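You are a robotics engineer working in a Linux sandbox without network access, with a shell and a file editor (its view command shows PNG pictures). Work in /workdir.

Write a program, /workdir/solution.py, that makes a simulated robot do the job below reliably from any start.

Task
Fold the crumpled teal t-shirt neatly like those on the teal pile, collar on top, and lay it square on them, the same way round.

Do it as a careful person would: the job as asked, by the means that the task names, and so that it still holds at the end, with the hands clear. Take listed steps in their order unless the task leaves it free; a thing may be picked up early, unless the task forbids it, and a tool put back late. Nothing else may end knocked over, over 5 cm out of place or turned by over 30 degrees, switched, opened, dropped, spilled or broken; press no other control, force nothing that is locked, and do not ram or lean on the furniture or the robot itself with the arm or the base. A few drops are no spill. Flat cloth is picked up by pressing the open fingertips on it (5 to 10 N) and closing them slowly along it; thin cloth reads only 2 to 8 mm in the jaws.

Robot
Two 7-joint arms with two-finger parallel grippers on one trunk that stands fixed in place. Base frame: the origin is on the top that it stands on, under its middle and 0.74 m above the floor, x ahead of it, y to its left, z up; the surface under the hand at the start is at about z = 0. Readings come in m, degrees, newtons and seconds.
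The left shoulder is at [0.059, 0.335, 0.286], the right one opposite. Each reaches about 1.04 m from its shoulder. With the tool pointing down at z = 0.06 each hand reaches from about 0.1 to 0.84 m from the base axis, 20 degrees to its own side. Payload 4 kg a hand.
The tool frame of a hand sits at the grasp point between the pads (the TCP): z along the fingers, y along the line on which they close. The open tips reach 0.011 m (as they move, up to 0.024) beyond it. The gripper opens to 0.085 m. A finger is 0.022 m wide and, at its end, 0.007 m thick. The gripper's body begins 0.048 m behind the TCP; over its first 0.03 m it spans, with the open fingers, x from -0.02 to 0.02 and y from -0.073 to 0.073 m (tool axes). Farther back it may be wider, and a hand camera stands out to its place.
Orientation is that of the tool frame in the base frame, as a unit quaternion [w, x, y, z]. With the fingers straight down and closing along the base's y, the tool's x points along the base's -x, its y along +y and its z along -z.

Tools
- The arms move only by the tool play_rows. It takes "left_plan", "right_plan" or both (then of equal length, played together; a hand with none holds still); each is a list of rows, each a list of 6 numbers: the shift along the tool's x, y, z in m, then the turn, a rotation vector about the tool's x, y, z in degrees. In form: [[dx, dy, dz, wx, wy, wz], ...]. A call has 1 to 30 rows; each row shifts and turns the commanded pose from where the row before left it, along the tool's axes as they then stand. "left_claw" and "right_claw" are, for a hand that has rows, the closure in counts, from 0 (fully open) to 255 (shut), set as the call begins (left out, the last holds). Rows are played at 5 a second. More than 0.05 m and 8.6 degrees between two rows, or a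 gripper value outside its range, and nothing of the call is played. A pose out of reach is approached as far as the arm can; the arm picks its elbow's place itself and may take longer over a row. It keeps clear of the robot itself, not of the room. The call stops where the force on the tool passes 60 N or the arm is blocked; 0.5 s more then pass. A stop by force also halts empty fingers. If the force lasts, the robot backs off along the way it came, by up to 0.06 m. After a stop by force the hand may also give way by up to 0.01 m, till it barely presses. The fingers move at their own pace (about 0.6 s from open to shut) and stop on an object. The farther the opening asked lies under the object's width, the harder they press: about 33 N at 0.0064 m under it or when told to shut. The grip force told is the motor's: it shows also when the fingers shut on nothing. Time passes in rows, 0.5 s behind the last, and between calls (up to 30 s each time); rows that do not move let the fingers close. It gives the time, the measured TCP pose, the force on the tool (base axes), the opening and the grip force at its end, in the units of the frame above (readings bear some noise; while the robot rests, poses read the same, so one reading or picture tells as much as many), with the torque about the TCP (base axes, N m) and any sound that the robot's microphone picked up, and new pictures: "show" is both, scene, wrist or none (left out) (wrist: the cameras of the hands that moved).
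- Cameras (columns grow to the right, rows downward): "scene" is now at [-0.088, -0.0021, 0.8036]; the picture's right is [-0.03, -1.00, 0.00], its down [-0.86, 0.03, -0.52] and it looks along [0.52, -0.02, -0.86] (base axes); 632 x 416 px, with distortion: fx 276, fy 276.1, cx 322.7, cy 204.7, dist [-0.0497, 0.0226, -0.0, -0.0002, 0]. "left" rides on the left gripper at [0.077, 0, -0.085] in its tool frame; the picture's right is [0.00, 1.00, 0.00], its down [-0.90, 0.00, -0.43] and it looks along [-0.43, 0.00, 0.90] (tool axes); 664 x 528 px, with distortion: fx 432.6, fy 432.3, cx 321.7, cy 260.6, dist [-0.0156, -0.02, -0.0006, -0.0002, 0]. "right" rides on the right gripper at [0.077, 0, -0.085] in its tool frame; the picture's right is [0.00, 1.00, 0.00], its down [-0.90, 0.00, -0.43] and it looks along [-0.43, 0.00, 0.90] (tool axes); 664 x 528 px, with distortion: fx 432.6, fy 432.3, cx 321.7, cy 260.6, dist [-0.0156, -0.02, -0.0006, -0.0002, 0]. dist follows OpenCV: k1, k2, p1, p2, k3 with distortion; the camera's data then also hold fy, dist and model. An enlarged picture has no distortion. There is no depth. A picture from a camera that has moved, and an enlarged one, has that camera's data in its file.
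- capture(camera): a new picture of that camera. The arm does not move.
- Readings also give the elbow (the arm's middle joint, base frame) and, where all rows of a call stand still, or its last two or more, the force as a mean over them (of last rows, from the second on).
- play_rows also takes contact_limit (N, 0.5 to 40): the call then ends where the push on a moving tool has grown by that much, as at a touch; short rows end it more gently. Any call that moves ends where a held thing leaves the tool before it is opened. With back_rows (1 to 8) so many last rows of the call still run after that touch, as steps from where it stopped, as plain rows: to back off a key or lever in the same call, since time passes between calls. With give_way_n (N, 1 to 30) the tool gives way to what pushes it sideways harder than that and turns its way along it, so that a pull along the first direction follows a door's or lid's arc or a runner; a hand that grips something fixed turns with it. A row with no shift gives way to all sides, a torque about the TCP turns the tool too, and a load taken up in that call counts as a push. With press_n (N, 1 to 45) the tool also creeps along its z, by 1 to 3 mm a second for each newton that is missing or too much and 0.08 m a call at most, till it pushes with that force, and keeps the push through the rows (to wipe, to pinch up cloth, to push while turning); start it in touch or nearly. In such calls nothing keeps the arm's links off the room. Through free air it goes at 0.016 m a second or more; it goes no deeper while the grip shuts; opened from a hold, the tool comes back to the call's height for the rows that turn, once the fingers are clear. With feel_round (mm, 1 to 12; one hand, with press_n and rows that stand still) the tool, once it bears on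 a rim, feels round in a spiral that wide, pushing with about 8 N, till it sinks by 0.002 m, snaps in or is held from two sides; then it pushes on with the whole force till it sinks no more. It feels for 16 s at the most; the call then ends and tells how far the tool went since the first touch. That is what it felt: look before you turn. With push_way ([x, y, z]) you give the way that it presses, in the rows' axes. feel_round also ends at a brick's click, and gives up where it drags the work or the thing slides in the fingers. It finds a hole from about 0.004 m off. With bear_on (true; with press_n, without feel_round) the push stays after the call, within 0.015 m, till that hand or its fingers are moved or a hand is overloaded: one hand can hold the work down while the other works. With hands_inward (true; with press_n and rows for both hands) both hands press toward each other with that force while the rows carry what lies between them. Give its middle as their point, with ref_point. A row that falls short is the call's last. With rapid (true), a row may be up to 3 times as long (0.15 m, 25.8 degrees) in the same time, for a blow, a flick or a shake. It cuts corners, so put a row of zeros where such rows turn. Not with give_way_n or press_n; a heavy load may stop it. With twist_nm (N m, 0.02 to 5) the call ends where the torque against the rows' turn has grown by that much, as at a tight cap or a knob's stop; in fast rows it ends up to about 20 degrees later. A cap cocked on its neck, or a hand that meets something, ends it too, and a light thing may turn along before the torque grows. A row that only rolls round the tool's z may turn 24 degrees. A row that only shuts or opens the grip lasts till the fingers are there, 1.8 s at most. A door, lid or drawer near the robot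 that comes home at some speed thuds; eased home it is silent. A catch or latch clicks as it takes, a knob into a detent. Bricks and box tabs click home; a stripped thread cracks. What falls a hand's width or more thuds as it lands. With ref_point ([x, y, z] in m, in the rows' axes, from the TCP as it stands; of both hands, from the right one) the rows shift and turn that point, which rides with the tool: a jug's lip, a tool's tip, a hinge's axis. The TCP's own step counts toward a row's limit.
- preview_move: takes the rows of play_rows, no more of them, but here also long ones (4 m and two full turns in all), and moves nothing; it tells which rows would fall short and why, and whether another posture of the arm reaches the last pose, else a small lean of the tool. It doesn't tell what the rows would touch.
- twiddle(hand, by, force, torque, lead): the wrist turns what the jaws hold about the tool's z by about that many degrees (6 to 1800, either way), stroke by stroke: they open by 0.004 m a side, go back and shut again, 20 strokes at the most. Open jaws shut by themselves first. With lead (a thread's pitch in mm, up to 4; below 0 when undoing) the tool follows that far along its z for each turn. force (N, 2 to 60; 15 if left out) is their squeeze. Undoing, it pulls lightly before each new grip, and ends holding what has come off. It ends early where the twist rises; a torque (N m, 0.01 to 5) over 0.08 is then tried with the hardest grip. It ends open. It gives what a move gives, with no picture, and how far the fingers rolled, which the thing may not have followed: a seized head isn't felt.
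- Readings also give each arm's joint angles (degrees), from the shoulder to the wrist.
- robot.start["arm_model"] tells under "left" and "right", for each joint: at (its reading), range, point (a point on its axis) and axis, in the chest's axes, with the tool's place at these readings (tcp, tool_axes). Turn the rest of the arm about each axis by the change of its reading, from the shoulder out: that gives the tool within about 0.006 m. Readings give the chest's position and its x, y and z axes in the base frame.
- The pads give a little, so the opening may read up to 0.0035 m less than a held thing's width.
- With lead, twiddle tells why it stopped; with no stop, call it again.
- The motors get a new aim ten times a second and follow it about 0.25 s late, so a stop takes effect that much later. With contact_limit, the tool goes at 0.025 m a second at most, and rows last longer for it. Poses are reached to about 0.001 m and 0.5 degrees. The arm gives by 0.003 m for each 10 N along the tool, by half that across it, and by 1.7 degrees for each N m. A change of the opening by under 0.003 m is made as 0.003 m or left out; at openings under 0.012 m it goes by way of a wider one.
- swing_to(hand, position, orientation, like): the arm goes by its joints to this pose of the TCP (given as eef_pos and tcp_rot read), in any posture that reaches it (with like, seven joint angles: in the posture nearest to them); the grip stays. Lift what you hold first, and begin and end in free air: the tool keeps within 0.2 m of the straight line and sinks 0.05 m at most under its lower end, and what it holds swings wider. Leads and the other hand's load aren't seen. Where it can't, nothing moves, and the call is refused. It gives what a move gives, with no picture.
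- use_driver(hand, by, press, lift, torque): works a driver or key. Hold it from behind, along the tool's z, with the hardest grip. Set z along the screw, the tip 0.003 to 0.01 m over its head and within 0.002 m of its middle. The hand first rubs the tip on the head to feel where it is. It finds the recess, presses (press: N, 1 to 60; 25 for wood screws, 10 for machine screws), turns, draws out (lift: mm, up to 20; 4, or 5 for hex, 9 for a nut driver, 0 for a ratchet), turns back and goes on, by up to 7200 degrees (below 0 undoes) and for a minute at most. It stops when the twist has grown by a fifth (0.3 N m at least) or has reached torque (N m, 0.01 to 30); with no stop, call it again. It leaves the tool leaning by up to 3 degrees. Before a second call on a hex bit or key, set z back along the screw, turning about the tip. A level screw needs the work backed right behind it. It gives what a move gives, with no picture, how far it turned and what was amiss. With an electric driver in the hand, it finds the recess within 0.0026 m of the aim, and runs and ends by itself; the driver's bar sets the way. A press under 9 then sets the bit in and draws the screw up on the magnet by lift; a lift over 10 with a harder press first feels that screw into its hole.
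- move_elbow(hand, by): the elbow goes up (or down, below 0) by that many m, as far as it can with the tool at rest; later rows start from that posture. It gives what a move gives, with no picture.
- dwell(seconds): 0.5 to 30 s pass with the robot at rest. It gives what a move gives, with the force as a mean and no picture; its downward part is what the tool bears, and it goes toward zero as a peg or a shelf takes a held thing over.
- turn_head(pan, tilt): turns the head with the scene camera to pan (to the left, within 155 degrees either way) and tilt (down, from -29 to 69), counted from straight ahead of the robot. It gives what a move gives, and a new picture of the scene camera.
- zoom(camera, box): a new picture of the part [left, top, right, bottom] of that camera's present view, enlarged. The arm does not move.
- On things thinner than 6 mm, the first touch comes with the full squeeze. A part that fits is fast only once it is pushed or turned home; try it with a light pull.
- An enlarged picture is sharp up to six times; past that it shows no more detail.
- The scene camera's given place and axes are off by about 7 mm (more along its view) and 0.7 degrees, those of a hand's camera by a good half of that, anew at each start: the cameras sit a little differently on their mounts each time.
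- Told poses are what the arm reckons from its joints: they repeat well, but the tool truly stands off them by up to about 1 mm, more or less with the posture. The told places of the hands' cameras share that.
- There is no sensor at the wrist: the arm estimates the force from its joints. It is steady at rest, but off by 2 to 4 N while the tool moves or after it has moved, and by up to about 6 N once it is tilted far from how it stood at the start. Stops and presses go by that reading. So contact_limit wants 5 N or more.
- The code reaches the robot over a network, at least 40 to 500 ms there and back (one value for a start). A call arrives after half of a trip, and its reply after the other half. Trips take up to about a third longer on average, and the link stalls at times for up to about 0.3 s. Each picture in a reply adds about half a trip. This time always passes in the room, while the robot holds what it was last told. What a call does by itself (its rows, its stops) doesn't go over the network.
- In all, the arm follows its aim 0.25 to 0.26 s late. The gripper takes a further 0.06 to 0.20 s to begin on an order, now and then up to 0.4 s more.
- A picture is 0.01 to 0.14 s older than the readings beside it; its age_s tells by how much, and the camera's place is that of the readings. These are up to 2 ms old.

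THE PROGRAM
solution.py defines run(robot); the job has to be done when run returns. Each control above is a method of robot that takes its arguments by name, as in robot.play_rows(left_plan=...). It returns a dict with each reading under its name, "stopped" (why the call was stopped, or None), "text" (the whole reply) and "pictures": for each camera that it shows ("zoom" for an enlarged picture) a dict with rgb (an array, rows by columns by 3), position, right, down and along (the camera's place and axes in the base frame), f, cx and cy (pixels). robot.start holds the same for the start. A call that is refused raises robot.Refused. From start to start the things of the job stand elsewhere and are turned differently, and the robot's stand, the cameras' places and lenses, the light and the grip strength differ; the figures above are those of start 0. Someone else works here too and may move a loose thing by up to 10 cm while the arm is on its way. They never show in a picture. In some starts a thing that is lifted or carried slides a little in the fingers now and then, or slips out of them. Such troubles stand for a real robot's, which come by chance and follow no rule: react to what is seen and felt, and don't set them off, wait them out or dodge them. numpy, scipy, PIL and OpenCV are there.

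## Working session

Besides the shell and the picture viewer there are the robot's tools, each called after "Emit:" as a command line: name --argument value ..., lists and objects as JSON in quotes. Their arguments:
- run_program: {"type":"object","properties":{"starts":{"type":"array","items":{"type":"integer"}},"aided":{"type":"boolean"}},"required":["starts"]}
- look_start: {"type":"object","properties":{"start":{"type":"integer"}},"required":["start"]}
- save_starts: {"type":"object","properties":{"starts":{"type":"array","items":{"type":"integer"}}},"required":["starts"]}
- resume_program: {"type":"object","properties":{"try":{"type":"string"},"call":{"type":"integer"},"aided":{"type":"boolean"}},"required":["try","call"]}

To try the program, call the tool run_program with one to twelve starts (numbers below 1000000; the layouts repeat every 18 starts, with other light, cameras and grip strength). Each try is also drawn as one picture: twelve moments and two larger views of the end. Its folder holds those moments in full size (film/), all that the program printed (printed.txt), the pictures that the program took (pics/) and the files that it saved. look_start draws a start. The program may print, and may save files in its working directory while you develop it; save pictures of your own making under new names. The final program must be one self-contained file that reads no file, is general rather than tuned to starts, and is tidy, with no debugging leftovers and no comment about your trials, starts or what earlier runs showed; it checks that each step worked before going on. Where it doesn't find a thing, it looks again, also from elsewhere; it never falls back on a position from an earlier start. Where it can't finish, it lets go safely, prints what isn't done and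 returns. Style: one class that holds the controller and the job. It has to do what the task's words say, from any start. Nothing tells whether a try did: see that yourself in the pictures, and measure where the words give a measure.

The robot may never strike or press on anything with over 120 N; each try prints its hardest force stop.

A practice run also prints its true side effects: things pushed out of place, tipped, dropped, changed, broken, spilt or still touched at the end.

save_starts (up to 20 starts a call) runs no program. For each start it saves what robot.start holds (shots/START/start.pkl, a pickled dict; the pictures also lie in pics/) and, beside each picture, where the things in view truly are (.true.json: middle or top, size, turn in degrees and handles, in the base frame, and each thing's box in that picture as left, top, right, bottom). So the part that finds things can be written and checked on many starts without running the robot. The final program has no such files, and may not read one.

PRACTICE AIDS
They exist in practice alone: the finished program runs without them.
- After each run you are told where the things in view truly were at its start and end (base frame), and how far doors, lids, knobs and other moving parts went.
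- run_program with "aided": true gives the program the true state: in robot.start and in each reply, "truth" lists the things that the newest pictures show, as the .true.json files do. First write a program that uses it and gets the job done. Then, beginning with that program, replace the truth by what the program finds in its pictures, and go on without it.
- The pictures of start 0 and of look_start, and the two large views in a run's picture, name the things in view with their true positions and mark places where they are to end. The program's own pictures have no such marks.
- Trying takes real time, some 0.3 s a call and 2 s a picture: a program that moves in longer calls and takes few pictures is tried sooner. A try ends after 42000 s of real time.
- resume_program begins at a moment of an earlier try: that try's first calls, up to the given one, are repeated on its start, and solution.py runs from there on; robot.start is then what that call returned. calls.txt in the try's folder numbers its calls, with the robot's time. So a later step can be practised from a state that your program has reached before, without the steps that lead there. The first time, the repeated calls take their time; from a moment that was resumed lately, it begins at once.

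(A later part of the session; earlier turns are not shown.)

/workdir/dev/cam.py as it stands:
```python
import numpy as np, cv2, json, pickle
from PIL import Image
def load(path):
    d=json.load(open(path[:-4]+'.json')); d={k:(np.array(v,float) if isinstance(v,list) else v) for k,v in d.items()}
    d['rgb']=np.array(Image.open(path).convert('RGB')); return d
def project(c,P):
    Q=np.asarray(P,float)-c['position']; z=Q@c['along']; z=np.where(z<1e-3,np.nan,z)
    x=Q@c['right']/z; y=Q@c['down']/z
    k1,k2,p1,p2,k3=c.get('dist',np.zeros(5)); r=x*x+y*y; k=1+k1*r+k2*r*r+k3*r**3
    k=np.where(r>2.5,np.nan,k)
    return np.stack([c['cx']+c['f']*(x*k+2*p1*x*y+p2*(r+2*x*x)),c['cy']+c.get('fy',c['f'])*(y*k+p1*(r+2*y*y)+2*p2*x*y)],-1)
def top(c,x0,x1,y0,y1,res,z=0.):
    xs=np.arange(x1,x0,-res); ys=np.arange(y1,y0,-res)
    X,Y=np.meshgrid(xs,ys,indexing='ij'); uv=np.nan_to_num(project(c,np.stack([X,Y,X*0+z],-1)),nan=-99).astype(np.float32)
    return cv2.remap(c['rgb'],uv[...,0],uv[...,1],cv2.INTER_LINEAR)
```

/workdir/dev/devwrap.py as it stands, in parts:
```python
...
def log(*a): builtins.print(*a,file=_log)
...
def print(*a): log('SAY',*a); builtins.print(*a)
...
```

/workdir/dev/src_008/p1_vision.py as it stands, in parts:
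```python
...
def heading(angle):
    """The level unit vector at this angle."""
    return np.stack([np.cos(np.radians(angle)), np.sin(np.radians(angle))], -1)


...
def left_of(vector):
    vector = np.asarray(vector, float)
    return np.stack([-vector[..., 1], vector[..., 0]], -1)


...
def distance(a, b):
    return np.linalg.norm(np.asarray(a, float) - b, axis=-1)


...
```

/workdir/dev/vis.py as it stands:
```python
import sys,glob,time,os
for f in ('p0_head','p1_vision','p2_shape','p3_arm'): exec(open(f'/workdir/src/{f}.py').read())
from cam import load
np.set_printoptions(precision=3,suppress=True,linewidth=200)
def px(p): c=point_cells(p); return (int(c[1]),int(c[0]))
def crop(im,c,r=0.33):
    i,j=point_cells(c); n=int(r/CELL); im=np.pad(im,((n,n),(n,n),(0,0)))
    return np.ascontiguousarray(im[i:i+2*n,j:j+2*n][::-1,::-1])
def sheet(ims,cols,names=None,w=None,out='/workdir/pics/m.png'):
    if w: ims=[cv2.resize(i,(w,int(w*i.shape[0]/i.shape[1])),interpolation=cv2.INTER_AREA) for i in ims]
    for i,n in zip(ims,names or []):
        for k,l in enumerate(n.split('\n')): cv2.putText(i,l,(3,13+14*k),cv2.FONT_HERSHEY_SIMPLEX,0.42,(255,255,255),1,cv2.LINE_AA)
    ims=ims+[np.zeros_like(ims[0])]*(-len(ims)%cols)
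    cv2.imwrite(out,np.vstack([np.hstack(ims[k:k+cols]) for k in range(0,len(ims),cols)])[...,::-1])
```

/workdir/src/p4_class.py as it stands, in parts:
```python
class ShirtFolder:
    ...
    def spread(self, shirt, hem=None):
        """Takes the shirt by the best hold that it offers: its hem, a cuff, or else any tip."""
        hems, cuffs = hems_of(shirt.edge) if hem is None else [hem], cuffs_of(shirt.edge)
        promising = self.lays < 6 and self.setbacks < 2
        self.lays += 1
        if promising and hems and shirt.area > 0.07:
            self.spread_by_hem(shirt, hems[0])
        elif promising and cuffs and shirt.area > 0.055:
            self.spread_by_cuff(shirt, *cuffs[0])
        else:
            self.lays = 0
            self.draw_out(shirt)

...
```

```bash
cd /workdir/dev; cat dset.py t_view.py; ls ../runs | cut -c1-3 | uniq -c; cat > face.py <<'EOF'
"""face.py run [starts]: the facing pictures"""
import sys,re,glob
from vis import *
ims=[];names=[]
for d in ([f'/workdir/runs/{sys.argv[1]}_start{s}' for s in sys.argv[2:]] or sorted(glob.glob(f'/workdir/runs/{sys.argv[1]}_*'))):
    Z=sorted(glob.glob(d+'/pics/*_zoom.png'),key=lambda f:int(f.split('/')[-1].split('_')[0])); nz=0
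    for ln in open(d+'/log.txt'):
        nz+=bool(re.match(r'\d+ zoom',ln))
        if ln.startswith('== '): step=ln[3:].strip().split('_')[-1]
        if 'front_faces' in ln:
            ims.append(cv2.resize(load(Z[nz-1])['rgb'],(210,140),interpolation=cv2.INTER_AREA)); names.append(f'{d.split("start")[1]} {step} {ln.split()[-1]}')
sheet(ims,8,names)
EOF
python3 face.py 009
```

```text
"""collects LOOK states (mask, truth) of runs into /tmp/dset.pkl"""
import sys,re,glob,pickle,os
from vis import *
D=pickle.load(open('/workdir/dev/dset.pkl','rb')) if os.path.exists('/workdir/dev/dset.pkl') else {}
for run in sys.argv[1:]:
  for d in sorted(glob.glob(f'/workdir/runs/{run}_start*')):
    st=d.split('start')[-1]
    if not os.path.exists(d+'/mounts.pkl'): continue
    M=pickle.load(open(d+'/mounts.pkl','rb')); Z=sorted(glob.glob(d+'/pics/*_zoom.png'),key=lambda f:int(f.split('/')[-1].split('_')[0])); nz=0; step='heap'; held=False; last=None; pile=None
    for ln in open(d+'/log.txt').read().split('\n')[:420]:
        nz+=bool(re.match(r'\d+ zoom',ln))
        if ln.startswith('== '): step=ln.split()[1]; held=step=='take_far_tip'
        if ln.startswith('   pile {'): pile=eval(ln[8:ln.index('}')+1])
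        if re.search(r' l: .* r: ',ln): held=False
        m=re.match(r'\s+LOOK (\d+).*?area=([\d.]+).*?(\{.*\})?$',ln)
        if m and m[3] and 'own_corners' in m[3]:
            T=eval(m[3]); c=np.array(T['own_corners'])[:,:2]
            if last is not None and abs(c-last).max()<0.003: continue
            last=c; im=top_view(remounted(load(Z[nz-1]),M['scene']),np.clip(0.0005/float(m[2]),0.004,0.012))
            if pile: im[morph(filled(spot(np.array([[1,1],[1,-1],[-1,-1],[-1,1]])*[.12,.1],np.array(pile['centre'])*1.02,pile['angle'])),cv2.MORPH_DILATE,.012)]=0
            P=cloth_patches(im)
            if not P: continue
            S=shape_of(min(P,key=lambda q:distance(cell_points(np.argwhere(q).mean(0)),c.mean(0))),im)
            i,j=point_cells((S.edge.min(0)+S.edge.max(0))/2); n=220
            D[f'{run}:{st}:{m[1]}']=dict(step='line' if held else step,edge=S.edge,area=S.area,centre=S.centre,printed=S.printed,truth=c,neck=T['neck'][:2],ij=(i,j),im=np.pad(im,((n,n),(n,n),(0,0)))[i:i+2*n,j:j+2*n].copy())
pickle.dump(D,open('/workdir/dev/dset.pkl','wb'))
import collections; print(collections.Counter(v['step'] for v in D.values()))
import pickle,sys
from vis import *
D=pickle.load(open('dset.pkl','rb'))
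ims=[];names=[]
keys=[k for k in D if any(k.startswith(a+':') or k==a for a in sys.argv[2:])]
for k in keys:
    v=D[k]
    if v['step'] in('survey','heap') and len(sys.argv[1])>3: continue
    im=v['im'].copy(); i,j=v['ij']; n=220; T=v['truth']
    px=lambda p:tuple(int(x) for x in (point_cells(p)-[i-n,j-n])[::-1])
    for q,t in enumerate(T): cv2.circle(im,px(t),4,[(255,0,0),(255,0,0),(255,255,0),(255,255,0)][q],1)
    cv2.circle(im,px(v['neck']),4,(255,0,255),1)
    for c in corners(v['edge']): cv2.circle(im,px(c.point),2,(255,255,255),-1)
    s=int(sys.argv[1]); ims.append(cv2.resize(im[20:420,20:420],(s,s),interpolation=cv2.INTER_AREA)); names.append(f"{k} {v['step'][-7:]} A={v['area']:.3f}")
sheet(ims,1900//s,names)
      1 002
      4 003
      8 004
      5 005
     12 006
      4 007
     12 008
     12 009
```

View /workdir/pics/m.png

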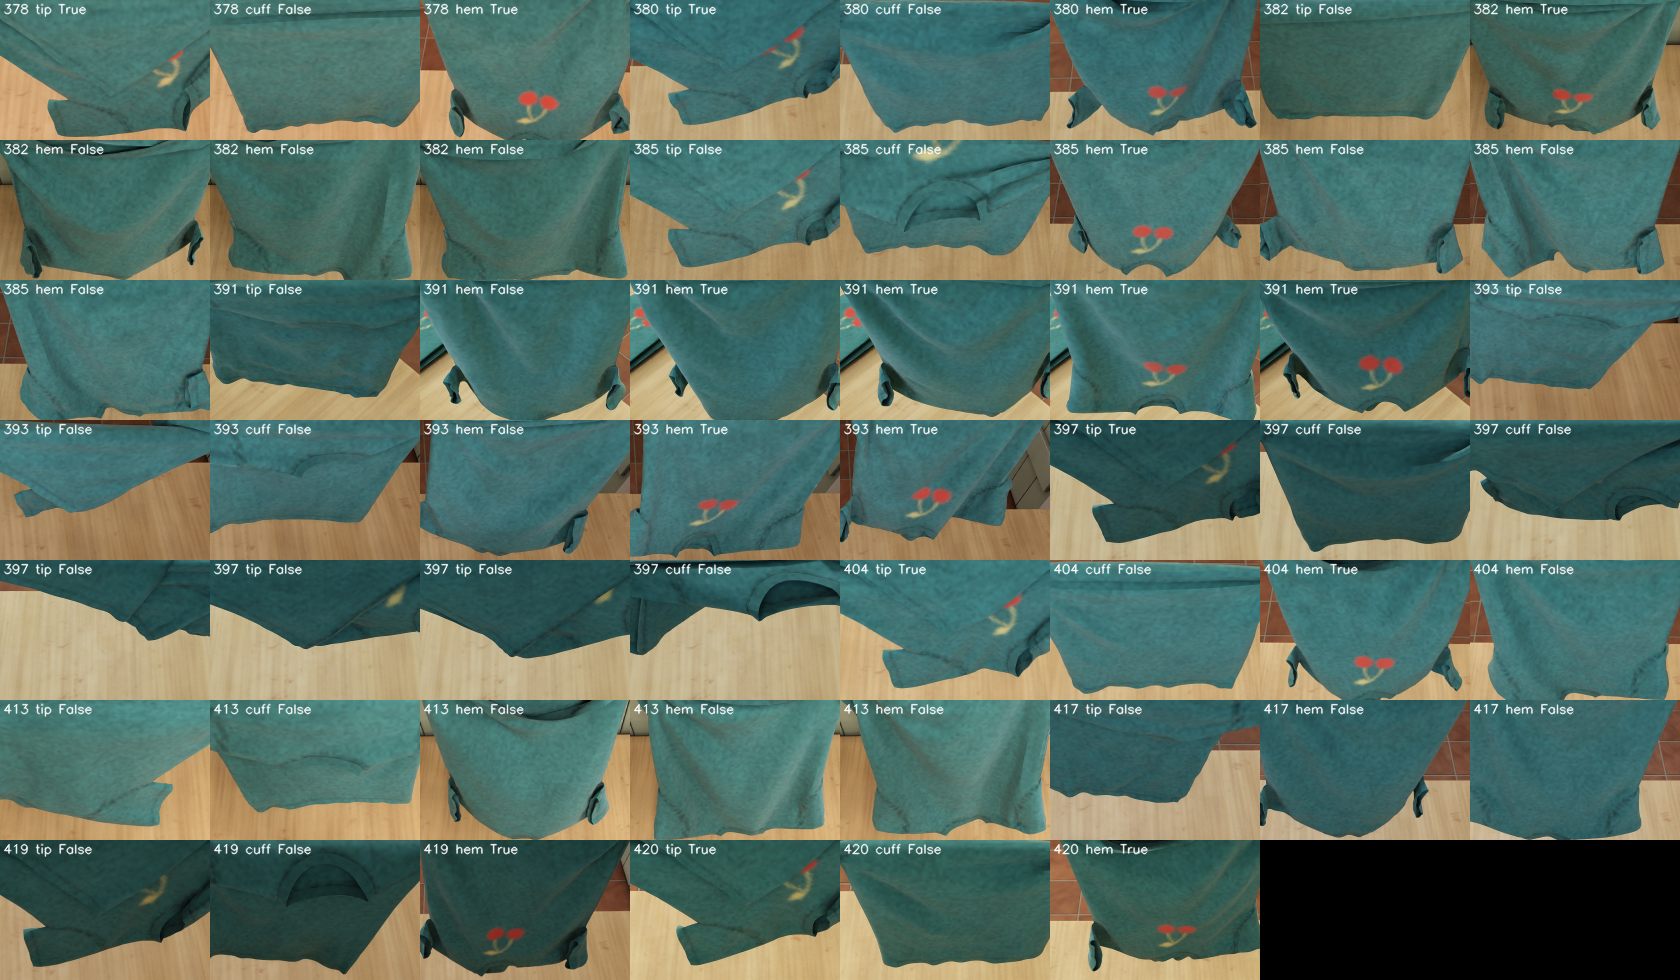

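```bash
cd /workdir/dev; cat > hl.py <<'EOF'
"""hl.py runs: table of hem lays"""
import sys,re,glob
from vis import *
H=re.compile(r'([lr]): \[(.*?)\] \[(.*?)\] F\[.*?\] o=(\S+)')
for run in sys.argv[1:]:
  for d in sorted(glob.glob(f'/workdir/runs/{run}_start*')):
    L=open(d+'/log.txt').read().split('\n'); prev=None; cur=None
    for i,ln in enumerate(L):
        if ln.startswith('== '): cur=[] if 'spread_by_hem' in ln else None
        h={m[0]:(np.array(m[1].split(),float),np.array(m[2].split(),float),float(m[3])) for m in H.findall(ln)}
        if cur is not None and len(h)==2 and max(v[2] for v in h.values())<0.012: cur.append(h)
        m=re.search(r'LOOK (\d+) at=(\[.*?\]).*print=(\S+)',ln)
        if m:
            c=np.array(eval(m[2]))
            if cur and L[i+1].startswith('   FRAME'):
                sd=lambda h,c:np.sign((h['l'][0][:2]-h['r'][0][:2])@left_of(c-(h['l'][0][:2]+h['r'][0][:2])/2))
                f=re.search(r'a=(\S+) L=(\S+) W=(\S+) neck=(\S+) res=(\S+)',L[i+1]); a=heading(float(f[1])); e=cur[-1]
                print(d[-12:].replace('_start',':')[-7:],m[1].rjust(3),'FLIP' if sd(cur[0],prev)!=sd(e,c) else 'same',f'span {distance(cur[0]["l"][0],cur[0]["r"][0]):.3f}->{distance(e["l"][0],e["r"][0]):.3f}','o',[e[k][2] for k in 'lr'],'lean',[round(e[k][1][1:]@a) for k in 'lr'],f[0],'front up' if float(m[3])>0 else '')
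            prev=c; cur=None
EOF
python3 hl.py 008 009
```

```text
008:125 106 same span 0.271->0.279 o [0.0027, 0.0036] lean [19, 24] a=61.1 L=0.428 W=0.317 neck=0.002 res=3.0 
008:127  60 same span 0.271->0.278 o [0.0032, 0.0032] lean [16, 14] a=60.6 L=0.425 W=0.312 neck=0.012 res=2.7 
008:147  60 FLIP span 0.264->0.264 o [0.0051, 0.0037] lean [26, 21] a=-104.5 L=0.410 W=0.309 neck=-0.002 res=7.5 
008:147  89 FLIP span 0.264->0.272 o [0.0037, 0.0041] lean [26, 26] a=-121.9 L=0.439 W=0.312 neck=0.014 res=6.8 
008:147 118 same span 0.281->0.289 o [0.0027, 0.0041] lean [15, 21] a=-103.5 L=0.433 W=0.327 neck=0.006 res=3.0 
008:167  70 same span 0.273->0.279 o [0.0031, 0.0031] lean [10, 9] a=-31.7 L=0.429 W=0.311 neck=0.006 res=3.7 
008:187  72 same span 0.263->0.268 o [0.0032, 0.0023] lean [14, 17] a=59.4 L=0.419 W=0.310 neck=0.006 res=2.2 
/008:20  70 same span 0.274->0.280 o [0.0033, 0.0037] lean [16, -1] a=57.8 L=0.422 W=0.313 neck=-0.008 res=3.7 
008:208  72 same span 0.257->0.263 o [0.0028, 0.0028] lean [1, 21] a=-32.7 L=0.431 W=0.310 neck=0.010 res=3.1 
008:208 138 FLIP span 0.282->0.287 o [0.0036, 0.0032] lean [-11, 24] a=97.3 L=0.428 W=0.294 neck=0.008 res=11.2 
008:228  56 same span 0.269->0.275 o [0.004, 0.0036] lean [12, 21] a=-29.9 L=0.413 W=0.319 neck=0.016 res=2.2 
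/008:60  72 same span 0.266->0.273 o [0.0032, 0.0032] lean [22, 13] a=29.5 L=0.430 W=0.310 neck=0.004 res=2.9 
/008:60  86 same span 0.277->0.283 o [0.0024, 0.0032] lean [22, 13] a=32.0 L=0.412 W=0.318 neck=0.002 res=2.7 
/008:60  99 same span 0.267->0.275 o [0.0036, 0.0032] lean [13, 4] a=61.6 L=0.425 W=0.320 neck=0.004 res=2.9 
009:378  70 same span 0.258->0.268 o [0.0023, 0.0035] lean [13, 13] a=-62.9 L=0.416 W=0.314 neck=0.014 res=2.3 
009:380  73 same span 0.268->0.274 o [0.003, 0.003] lean [13, 1] a=56.3 L=0.420 W=0.312 neck=-0.002 res=5.5 
009:382  74 FLIP span 0.273->0.277 o [0.0028, 0.0032] lean [16, 14] a=-104.7 L=0.411 W=0.316 neck=0.000 res=2.5 front up
009:382  87 FLIP span 0.289->0.295 o [0.0032, 0.0052] lean [20, 14] a=-105.3 L=0.390 W=0.312 neck=0.038 res=12.8 
009:382  99 same span 0.282->0.284 o [0.0032, 0.0044] lean [16, 14] a=-99.6 L=0.397 W=0.314 neck=0.006 res=6.7 
009:382 112 same span 0.256->0.262 o [0.0032, 0.0048] lean [21, 14] a=-97.2 L=0.407 W=0.316 neck=0.000 res=3.6 
009:385  73 FLIP span 0.256->0.265 o [0.0032, 0.0035] lean [13, 13] a=87.9 L=0.406 W=0.307 neck=-0.006 res=2.3 front up
009:385  86 FLIP span 0.281->0.286 o [0.0035, 0.0035] lean [26, 22] a=-105.8 L=0.389 W=0.317 neck=0.014 res=3.2 
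009:385 100 same span 0.277->0.284 o [0.0043, 0.0043] lean [26, 22] a=-107.0 L=0.397 W=0.323 neck=0.006 res=3.1 
009:385 137 same span 0.272->0.277 o [0.0032, 0.0035] lean [29, 21] a=-102.6 L=0.414 W=0.321 neck=0.010 res=2.2 
009:391  57 same span 0.237->0.243 o [0.0037, 0.0031] lean [25, 7] a=-59.5 L=0.420 W=0.313 neck=-0.012 res=2.6 front up
009:391  71 same span 0.269->0.274 o [0.0043, 0.0043] lean [25, 7] a=-60.6 L=0.419 W=0.316 neck=-0.012 res=3.0 front up
009:391  84 same span 0.280->0.290 o [0.004, 0.004] lean [25, 15] a=27.6 L=0.408 W=0.323 neck=-0.006 res=1.8 front up
009:391 100 FLIP span 0.293->0.292 o [0.0037, 0.0056] lean [26, 14] a=32.8 L=0.388 W=0.315 neck=0.012 res=4.3 
009:391 135 same span 0.292->0.296 o [0.0043, 0.0047] lean [23, 25] a=57.4 L=0.387 W=0.321 neck=0.006 res=3.2 
009:393  93 same span 0.288->0.298 o [0.0023, 0.0032] lean [14, 25] a=-44.8 L=0.419 W=0.315 neck=-0.014 res=4.0 front up
009:393 107 FLIP span 0.289->0.291 o [0.0052, 0.0035] lean [13, 18] a=-30.2 L=0.392 W=0.305 neck=0.010 res=6.4 
009:393 120 same span 0.245->0.251 o [0.0041, 0.0064] lean [26, 25] a=-79.0 L=0.385 W=0.308 neck=0.018 res=8.0 
009:404  70 same span 0.260->0.268 o [0.0028, 0.004] lean [4, 26] a=-33.5 L=0.430 W=0.312 neck=0.008 res=4.5 
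009:404  86 same span 0.284->0.285 o [0.004, 0.0032] lean [24, 21] a=-106.7 L=0.402 W=0.320 neck=-0.002 res=2.9 
009:413  69 FLIP span 0.258->0.267 o [0.0037, 0.0032] lean [14, 25] a=104.8 L=0.411 W=0.304 neck=-0.002 res=6.9 
009:413  81 same span 0.280->0.280 o [0.0028, 0.0037] lean [13, 14] a=-104.4 L=0.413 W=0.309 neck=-0.002 res=3.0 
009:413 107 same span 0.280->0.284 o [0.0032, 0.0037] lean [13, 18] a=-101.1 L=0.423 W=0.297 neck=-0.002 res=2.3 
009:417  56 FLIP span 0.270->0.278 o [0.0032, 0.004] lean [26, 21] a=-104.5 L=0.414 W=0.316 neck=0.012 res=7.1 
009:417  70 same span 0.289->0.294 o [0.004, 0.0044] lean [25, 22] a=-107.0 L=0.416 W=0.319 neck=0.008 res=5.4 
009:419  71 same span 0.272->0.279 o [0.0032, 0.0032] lean [7, 24] a=60.0 L=0.419 W=0.313 neck=-0.004 res=3.3 
009:420  72 same span 0.256->0.266 o [0.002, 0.0032] lean [14, 0] a=57.7 L=0.424 W=0.312 neck=0.006 res=3.1 
```

```bash
cd /workdir; wc -l src/*; cat src/p0_head* src/p1_vision*
```

```text
   72 src/p0_head.py
  176 src/p1_vision.py
  183 src/p2_shape.py
  301 src/p3_arm.py
  793 src/p4_class.py
 1525 total
"""Folds a crumpled t-shirt and lays it on the pile of folded ones.

Lengths are in m and angles in degrees, all in the base frame. A hand's pose is the vector
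[x, y, z, azimuth, lean_x, lean_y]: the place of the shut fingertips, the side to which the hand's
camera stands out (the fingers close across it) and the lean of the fingers from straight down.
"""
import contextlib
import itertools
from types import SimpleNamespace

import cv2
import numpy as np
from scipy import ndimage, optimize
from scipy.spatial.transform import Rotation

HANDS = ('left', 'right')
SIDE = {'left': 1.0, 'right': -1.0}

# Top views: a row is a step along x and a column a step along y.
CELL = 0.0015
CORNER = np.array([-0.3, -0.96])
SHAPE = (800, 1280)

EDGE_STEP = 0.002

# The robot
TIP = 0.024                     # shut fingertips beyond the TCP
FULL_OPENING = 0.0855
UPPER_ARM, FOREARM, HAND = 0.4208, 0.3143, 0.3335
CHEST = np.array([0, 0, 0.2858])
SHOULDER = {hand: CHEST + [0.06, 0.33 * SIDE[hand], 0] for hand in HANDS}
ROW_TURN = 8.0

# Balls (x, y, z, radius) that enclose a hand, in its tool axes from the fingertips, and the fixed parts.
HAND_BALLS = np.array([[0, 0, -0.022, 0.02], [0, 0.032, -0.07, 0.03], [0, -0.032, -0.07, 0.03],
                       [0, 0, -0.115, 0.044], [0, 0, -0.17, 0.047], [0, 0, -0.25, 0.047], [0, 0, -HAND, 0.052],
                       [0.086, 0, -0.115, 0.034], [0.056, 0.028, -0.185, 0.026], [0.056, -0.028, -0.185, 0.026]])
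TRUNK_BALLS = np.array([[0.06, y, z, radius] for y in (0.33, -0.33)
                        for z, radius in ((0.03, 0.05), (0.09, 0.05), (0.15, 0.05), (0.22, 0.055), (0.286, 0.065))]
                       + [[0, 0, 0.04, 0.048], [0.03, 0, 0.115, 0.036], [-0.09, 0, 0.8, 0.08]]
                       + [[-0.02 - 0.08 * z, 0, z, 0.042] for z in np.arange(0.14, 0.75, 0.08)])

COMFORT = 0.025                 # the margin below which a pose begins to cost
LEAST_MARGINS = (0.0, -0.008)   # the margins that a way is tried with

# How readily a pose gives way: degrees of azimuth, of lean toward the camera's side and of lean across it.
RIGID = 0.01
PINCHING = (18.0, 18.0, 2.0)
CARRYING = (35.0, 30.0, 30.0)
LANDING = (25.0, 20.0, 20.0)
GRABBING = (45.0, 18.0, 2.0)
DANGLING = (90.0, 40.0, 40.0)
LAYING = [CARRYING] * 7 + [LANDING] * 3
FOLDING = [PINCHING] + [LANDING] * 6 + [CARRYING] * 2
PILING = [(10, 22, 2)] + [(12, 25, 25)] * 2 + [(15, 40, 40)] * 7 + [(10, 35, 25)] * 3 + [(15, 40, 40)] * 2
PARK = {hand: np.array([0.37, 0.35 * SIDE[hand], 0.33, 0, 0, 0]) for hand in HANDS}

# The t-shirt, spread out
SHIRT_LENGTH = 0.435
HEM_WIDTH, CUFF_WIDTH = 0.31, 0.095
LAYER = 0.0009
# Its shoulder's end and its sleeve's tip: how far below the top and how far out from the neck
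SHOULDER_END, SLEEVE_TIP = (0.043, 0.135), (0.115, 0.236)
# How far it hangs from one tip, from two tips and from its hem
LINE_DEPTH, SPREAD_DEPTH, HEM_DEPTH = 0.44, 0.31, 0.415

# The job
SIZE_TOLERANCE = 0.021
STICKING_OUT = 0.012
SHRUG = 0.073                   # how far a shoulder is drawn in to uncurl its sleeve
UNREACHABLE = 80.0              # the cost of a place where a step is out of reach
TIME_LIMIT, STEP_LIMIT = 750.0, 45

# ---------------------------------------------------------------- plane geometry

def unit(vector):
    vector = np.asarray(vector, float)
    return vector / np.maximum(np.linalg.norm(vector, axis=-1, keepdims=True), 1e-9)


def heading(angle):
    """The level unit vector at this angle."""
    return np.stack([np.cos(np.radians(angle)), np.sin(np.radians(angle))], -1)


def bearing(vector):
    vector = np.asarray(vector, float)
    return np.degrees(np.arctan2(vector[..., 1], vector[..., 0]))


def left_of(vector):
    vector = np.asarray(vector, float)
    return np.stack([-vector[..., 1], vector[..., 0]], -1)


def wrapped(angle):
    return (angle + 180.0) % 360.0 - 180.0


def distance(a, b):
    return np.linalg.norm(np.asarray(a, float) - b, axis=-1)


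# ---------------------------------------------------------------- cameras

def camera_axes(picture):
    return np.stack([picture['right'], picture['down'], picture['along']], 1)


def remounted(picture, error):
    """The picture with its camera shifted and turned by error, in the camera's own axes."""
    axes = camera_axes(picture)
    right, down, along = (axes @ Rotation.from_rotvec(error[3:]).as_matrix()).T
    return {**picture, 'position': picture['position'] + axes @ error[:3], 'right': right, 'down': down, 'along': along}


def project(picture, points):
    """The pixels (column, row) that show these points; far outside the picture where none does."""
    local = (np.asarray(points, float) - picture['position']) @ camera_axes(picture)
    x, y = np.moveaxis(local[..., :2] / np.maximum(local[..., 2:], 1e-3), -1, 0)
    k1, k2, p1, p2, k3 = picture.get('dist', np.zeros(5))
    r2 = np.minimum(x * x + y * y, 2.5)
    gain = 1 + r2 * (k1 + r2 * (k2 + r2 * k3))
    column = picture['cx'] + picture['f'] * (x * gain + 2 * p1 * x * y + p2 * (r2 + 2 * x * x))
    row = picture['cy'] + picture.get('fy', picture['f']) * (y * gain + 2 * p2 * x * y + p1 * (r2 + 2 * y * y))
    return np.where((r2 < 2.5)[..., None], np.stack([column, row], -1), -1e4)


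def at_height(points, z):
    points = np.asarray(points, float)
    return np.concatenate([points, np.full(points.shape[:-1] + (1,), z)], -1)


def cell_points(cells):
    return CORNER + CELL * np.asarray(cells, float)


def point_cells(points):
    return np.clip(np.rint((np.asarray(points) - CORNER) / CELL).astype(int), 0, np.array(SHAPE) - 1)


def sample(raster, points):
    cells = point_cells(points)
    return raster[cells[..., 0], cells[..., 1]]


def top_view(picture, z=0.0):
    """The picture as if everything in it lay at height z and were seen from above; black where unseen."""
    coarse = np.stack(np.meshgrid(np.arange(1.5, SHAPE[0], 4), np.arange(1.5, SHAPE[1], 4), indexing='ij'), -1)
    pixels = project(picture, at_height(cell_points(coarse), z)).astype(np.float32)
    return cv2.remap(picture['rgb'], cv2.resize(pixels, SHAPE[::-1]), None, cv2.INTER_LINEAR)


def disc(radius):
    size = 2 * int(round(radius / CELL)) + 1
    return cv2.getStructuringElement(cv2.MORPH_ELLIPSE, (size, size))


def morph(mask, operation, radius):
    return cv2.morphologyEx(mask.astype(np.uint8), operation, disc(radius)) > 0


def hues(image):
    """The logarithms of red over green and of green over blue, and the brightness."""
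    smooth = cv2.GaussianBlur(image.astype(np.float32), (0, 0), 0.8) + 3
    red, green, blue = np.moveaxis(smooth, -1, 0)
    return np.log(red / green), np.log(green / blue), green


def wood_mask(image):
    """Where a top view shows the bare table: the prevailing warm colour, paler in glare and deeper in shade."""
    red, yellow, bright = hues(image)
    warm = (red > 0.02) & (red < 0.33) & (yellow > 0.13) & (yellow > red) & (bright > 50)
    if warm.sum() < 1000:
        return warm
    deeper = yellow - np.median(yellow[warm])
    redder = red - np.median(red[warm]) - 0.45 * deeper
    like = (abs(redder) < 0.06) & (deeper > -0.17) & (deeper < 0.35) & (bright > 35)
    return morph(morph(like, cv2.MORPH_CLOSE, 0.003), cv2.MORPH_OPEN, 0.012)


def floor_mask(image, table):
    """Where a top view shows the floor, which is a good deal redder than the table."""
    red, yellow, bright = hues(image)
    like = (red > np.median(red[table]) + 0.2) & (yellow > 0.1) & (bright > 12)
    return morph(morph(like, cv2.MORPH_CLOSE, 0.009), cv2.MORPH_OPEN, 0.025)


def largest_part(mask):
    labels = ndimage.label(morph(mask, cv2.MORPH_CLOSE, 0.015))[0]
    return ndimage.binary_fill_holes(labels == np.bincount(labels[labels > 0]).argmax())


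def depth_in(mask):
    """How far each cell lies inside a mask; below 0 outside."""
    return CELL * (ndimage.distance_transform_edt(mask) - ndimage.distance_transform_edt(~mask))


def wood_grain(picture):
    """The fine pattern of the table in a top view, and where there is any."""
    image = top_view(picture)
    wood = morph(wood_mask(image), cv2.MORPH_ERODE, 0.01)
    shade = np.log(image[..., 1:].sum(-1, dtype=np.float32) + 4)
    return (cv2.GaussianBlur(shade, (0, 0), 1.2) - cv2.GaussianBlur(shade, (0, 0), 5)) * wood, wood


def grain_matches(first, second, half=28, reach=30):
    """Pairs of table points at which two results of wood_grain show the same patch."""
    pairs, margin = [], half + reach
    for row, column in itertools.product(range(margin, SHAPE[0] - margin, 36), range(margin, SHAPE[1] - margin, 36)):
        patch = np.s_[row - half:row + half + 1, column - half:column + half + 1]
        if second[1][patch].mean() < 0.95 or first[1][patch].mean() < 0.8:
            continue
        window = first[0][row - margin:row + margin + 1, column - margin:column + margin + 1]
        score = cv2.matchTemplate(window, second[0][patch], cv2.TM_CCOEFF_NORMED)
        i, j = np.unravel_index(score.argmax(), score.shape)
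        if score[i, j] < 0.6 or min(i, j) == 0 or max(i, j) == 2 * reach:
            continue
        fine = [0.5 * (a - c) / min(a - 2 * b + c, -1e-6) for a, b, c in (score[i - 1:i + 2, j], score[i, j - 1:j + 2])]
        pairs.append([[row + i - reach + fine[0], column + j - reach + fine[1]], [row, column]])
    return cell_points(np.reshape(pairs, (-1, 2, 2)))


def mount_errors(views):
    """How each camera sits on its mount, from the table's grain in (camera name, picture) views."""
    names = ['scene', *HANDS]
    grains = [wood_grain(picture) for _, picture in views]
    links = []
    for a, b in itertools.combinations(range(len(views)), 2):
        pairs = grain_matches(grains[a], grains[b]) if views[b][0] != 'scene' else []
        if len(pairs) >= 4:
            links.append([(*views[k], at_height(pairs[:, end], 0.0)) for end, k in enumerate((a, b))])
    spread = np.array([[0.006] * 3 + [0.01] * 3] + 2 * [[0.004] * 3 + [0.006] * 3])

    def landing(name, picture, points, errors):
        true = remounted(picture, errors[names.index(name)])
        rays = (points - picture['position']) @ camera_axes(picture) @ camera_axes(true).T
        return (true['position'] - rays * true['position'][2] / rays[:, 2:])[:, :2]

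    def misfit(scaled):
        errors = scaled.reshape(3, 6) * spread
        return np.concatenate([0.5 * scaled] + [(landing(*a, errors) - landing(*b, errors)).ravel() / 0.0015 for a, b in links])

    rough = optimize.least_squares(misfit, np.zeros(18), loss='soft_l1').x
    fit = optimize.least_squares(misfit, rough, loss='cauchy')
    agreeing = int((abs(fit.fun[18:]).reshape(-1, 2).max(1) < 1.5).sum())
    return dict(zip(names, fit.x.reshape(3, 6) * spread)), agreeing
```

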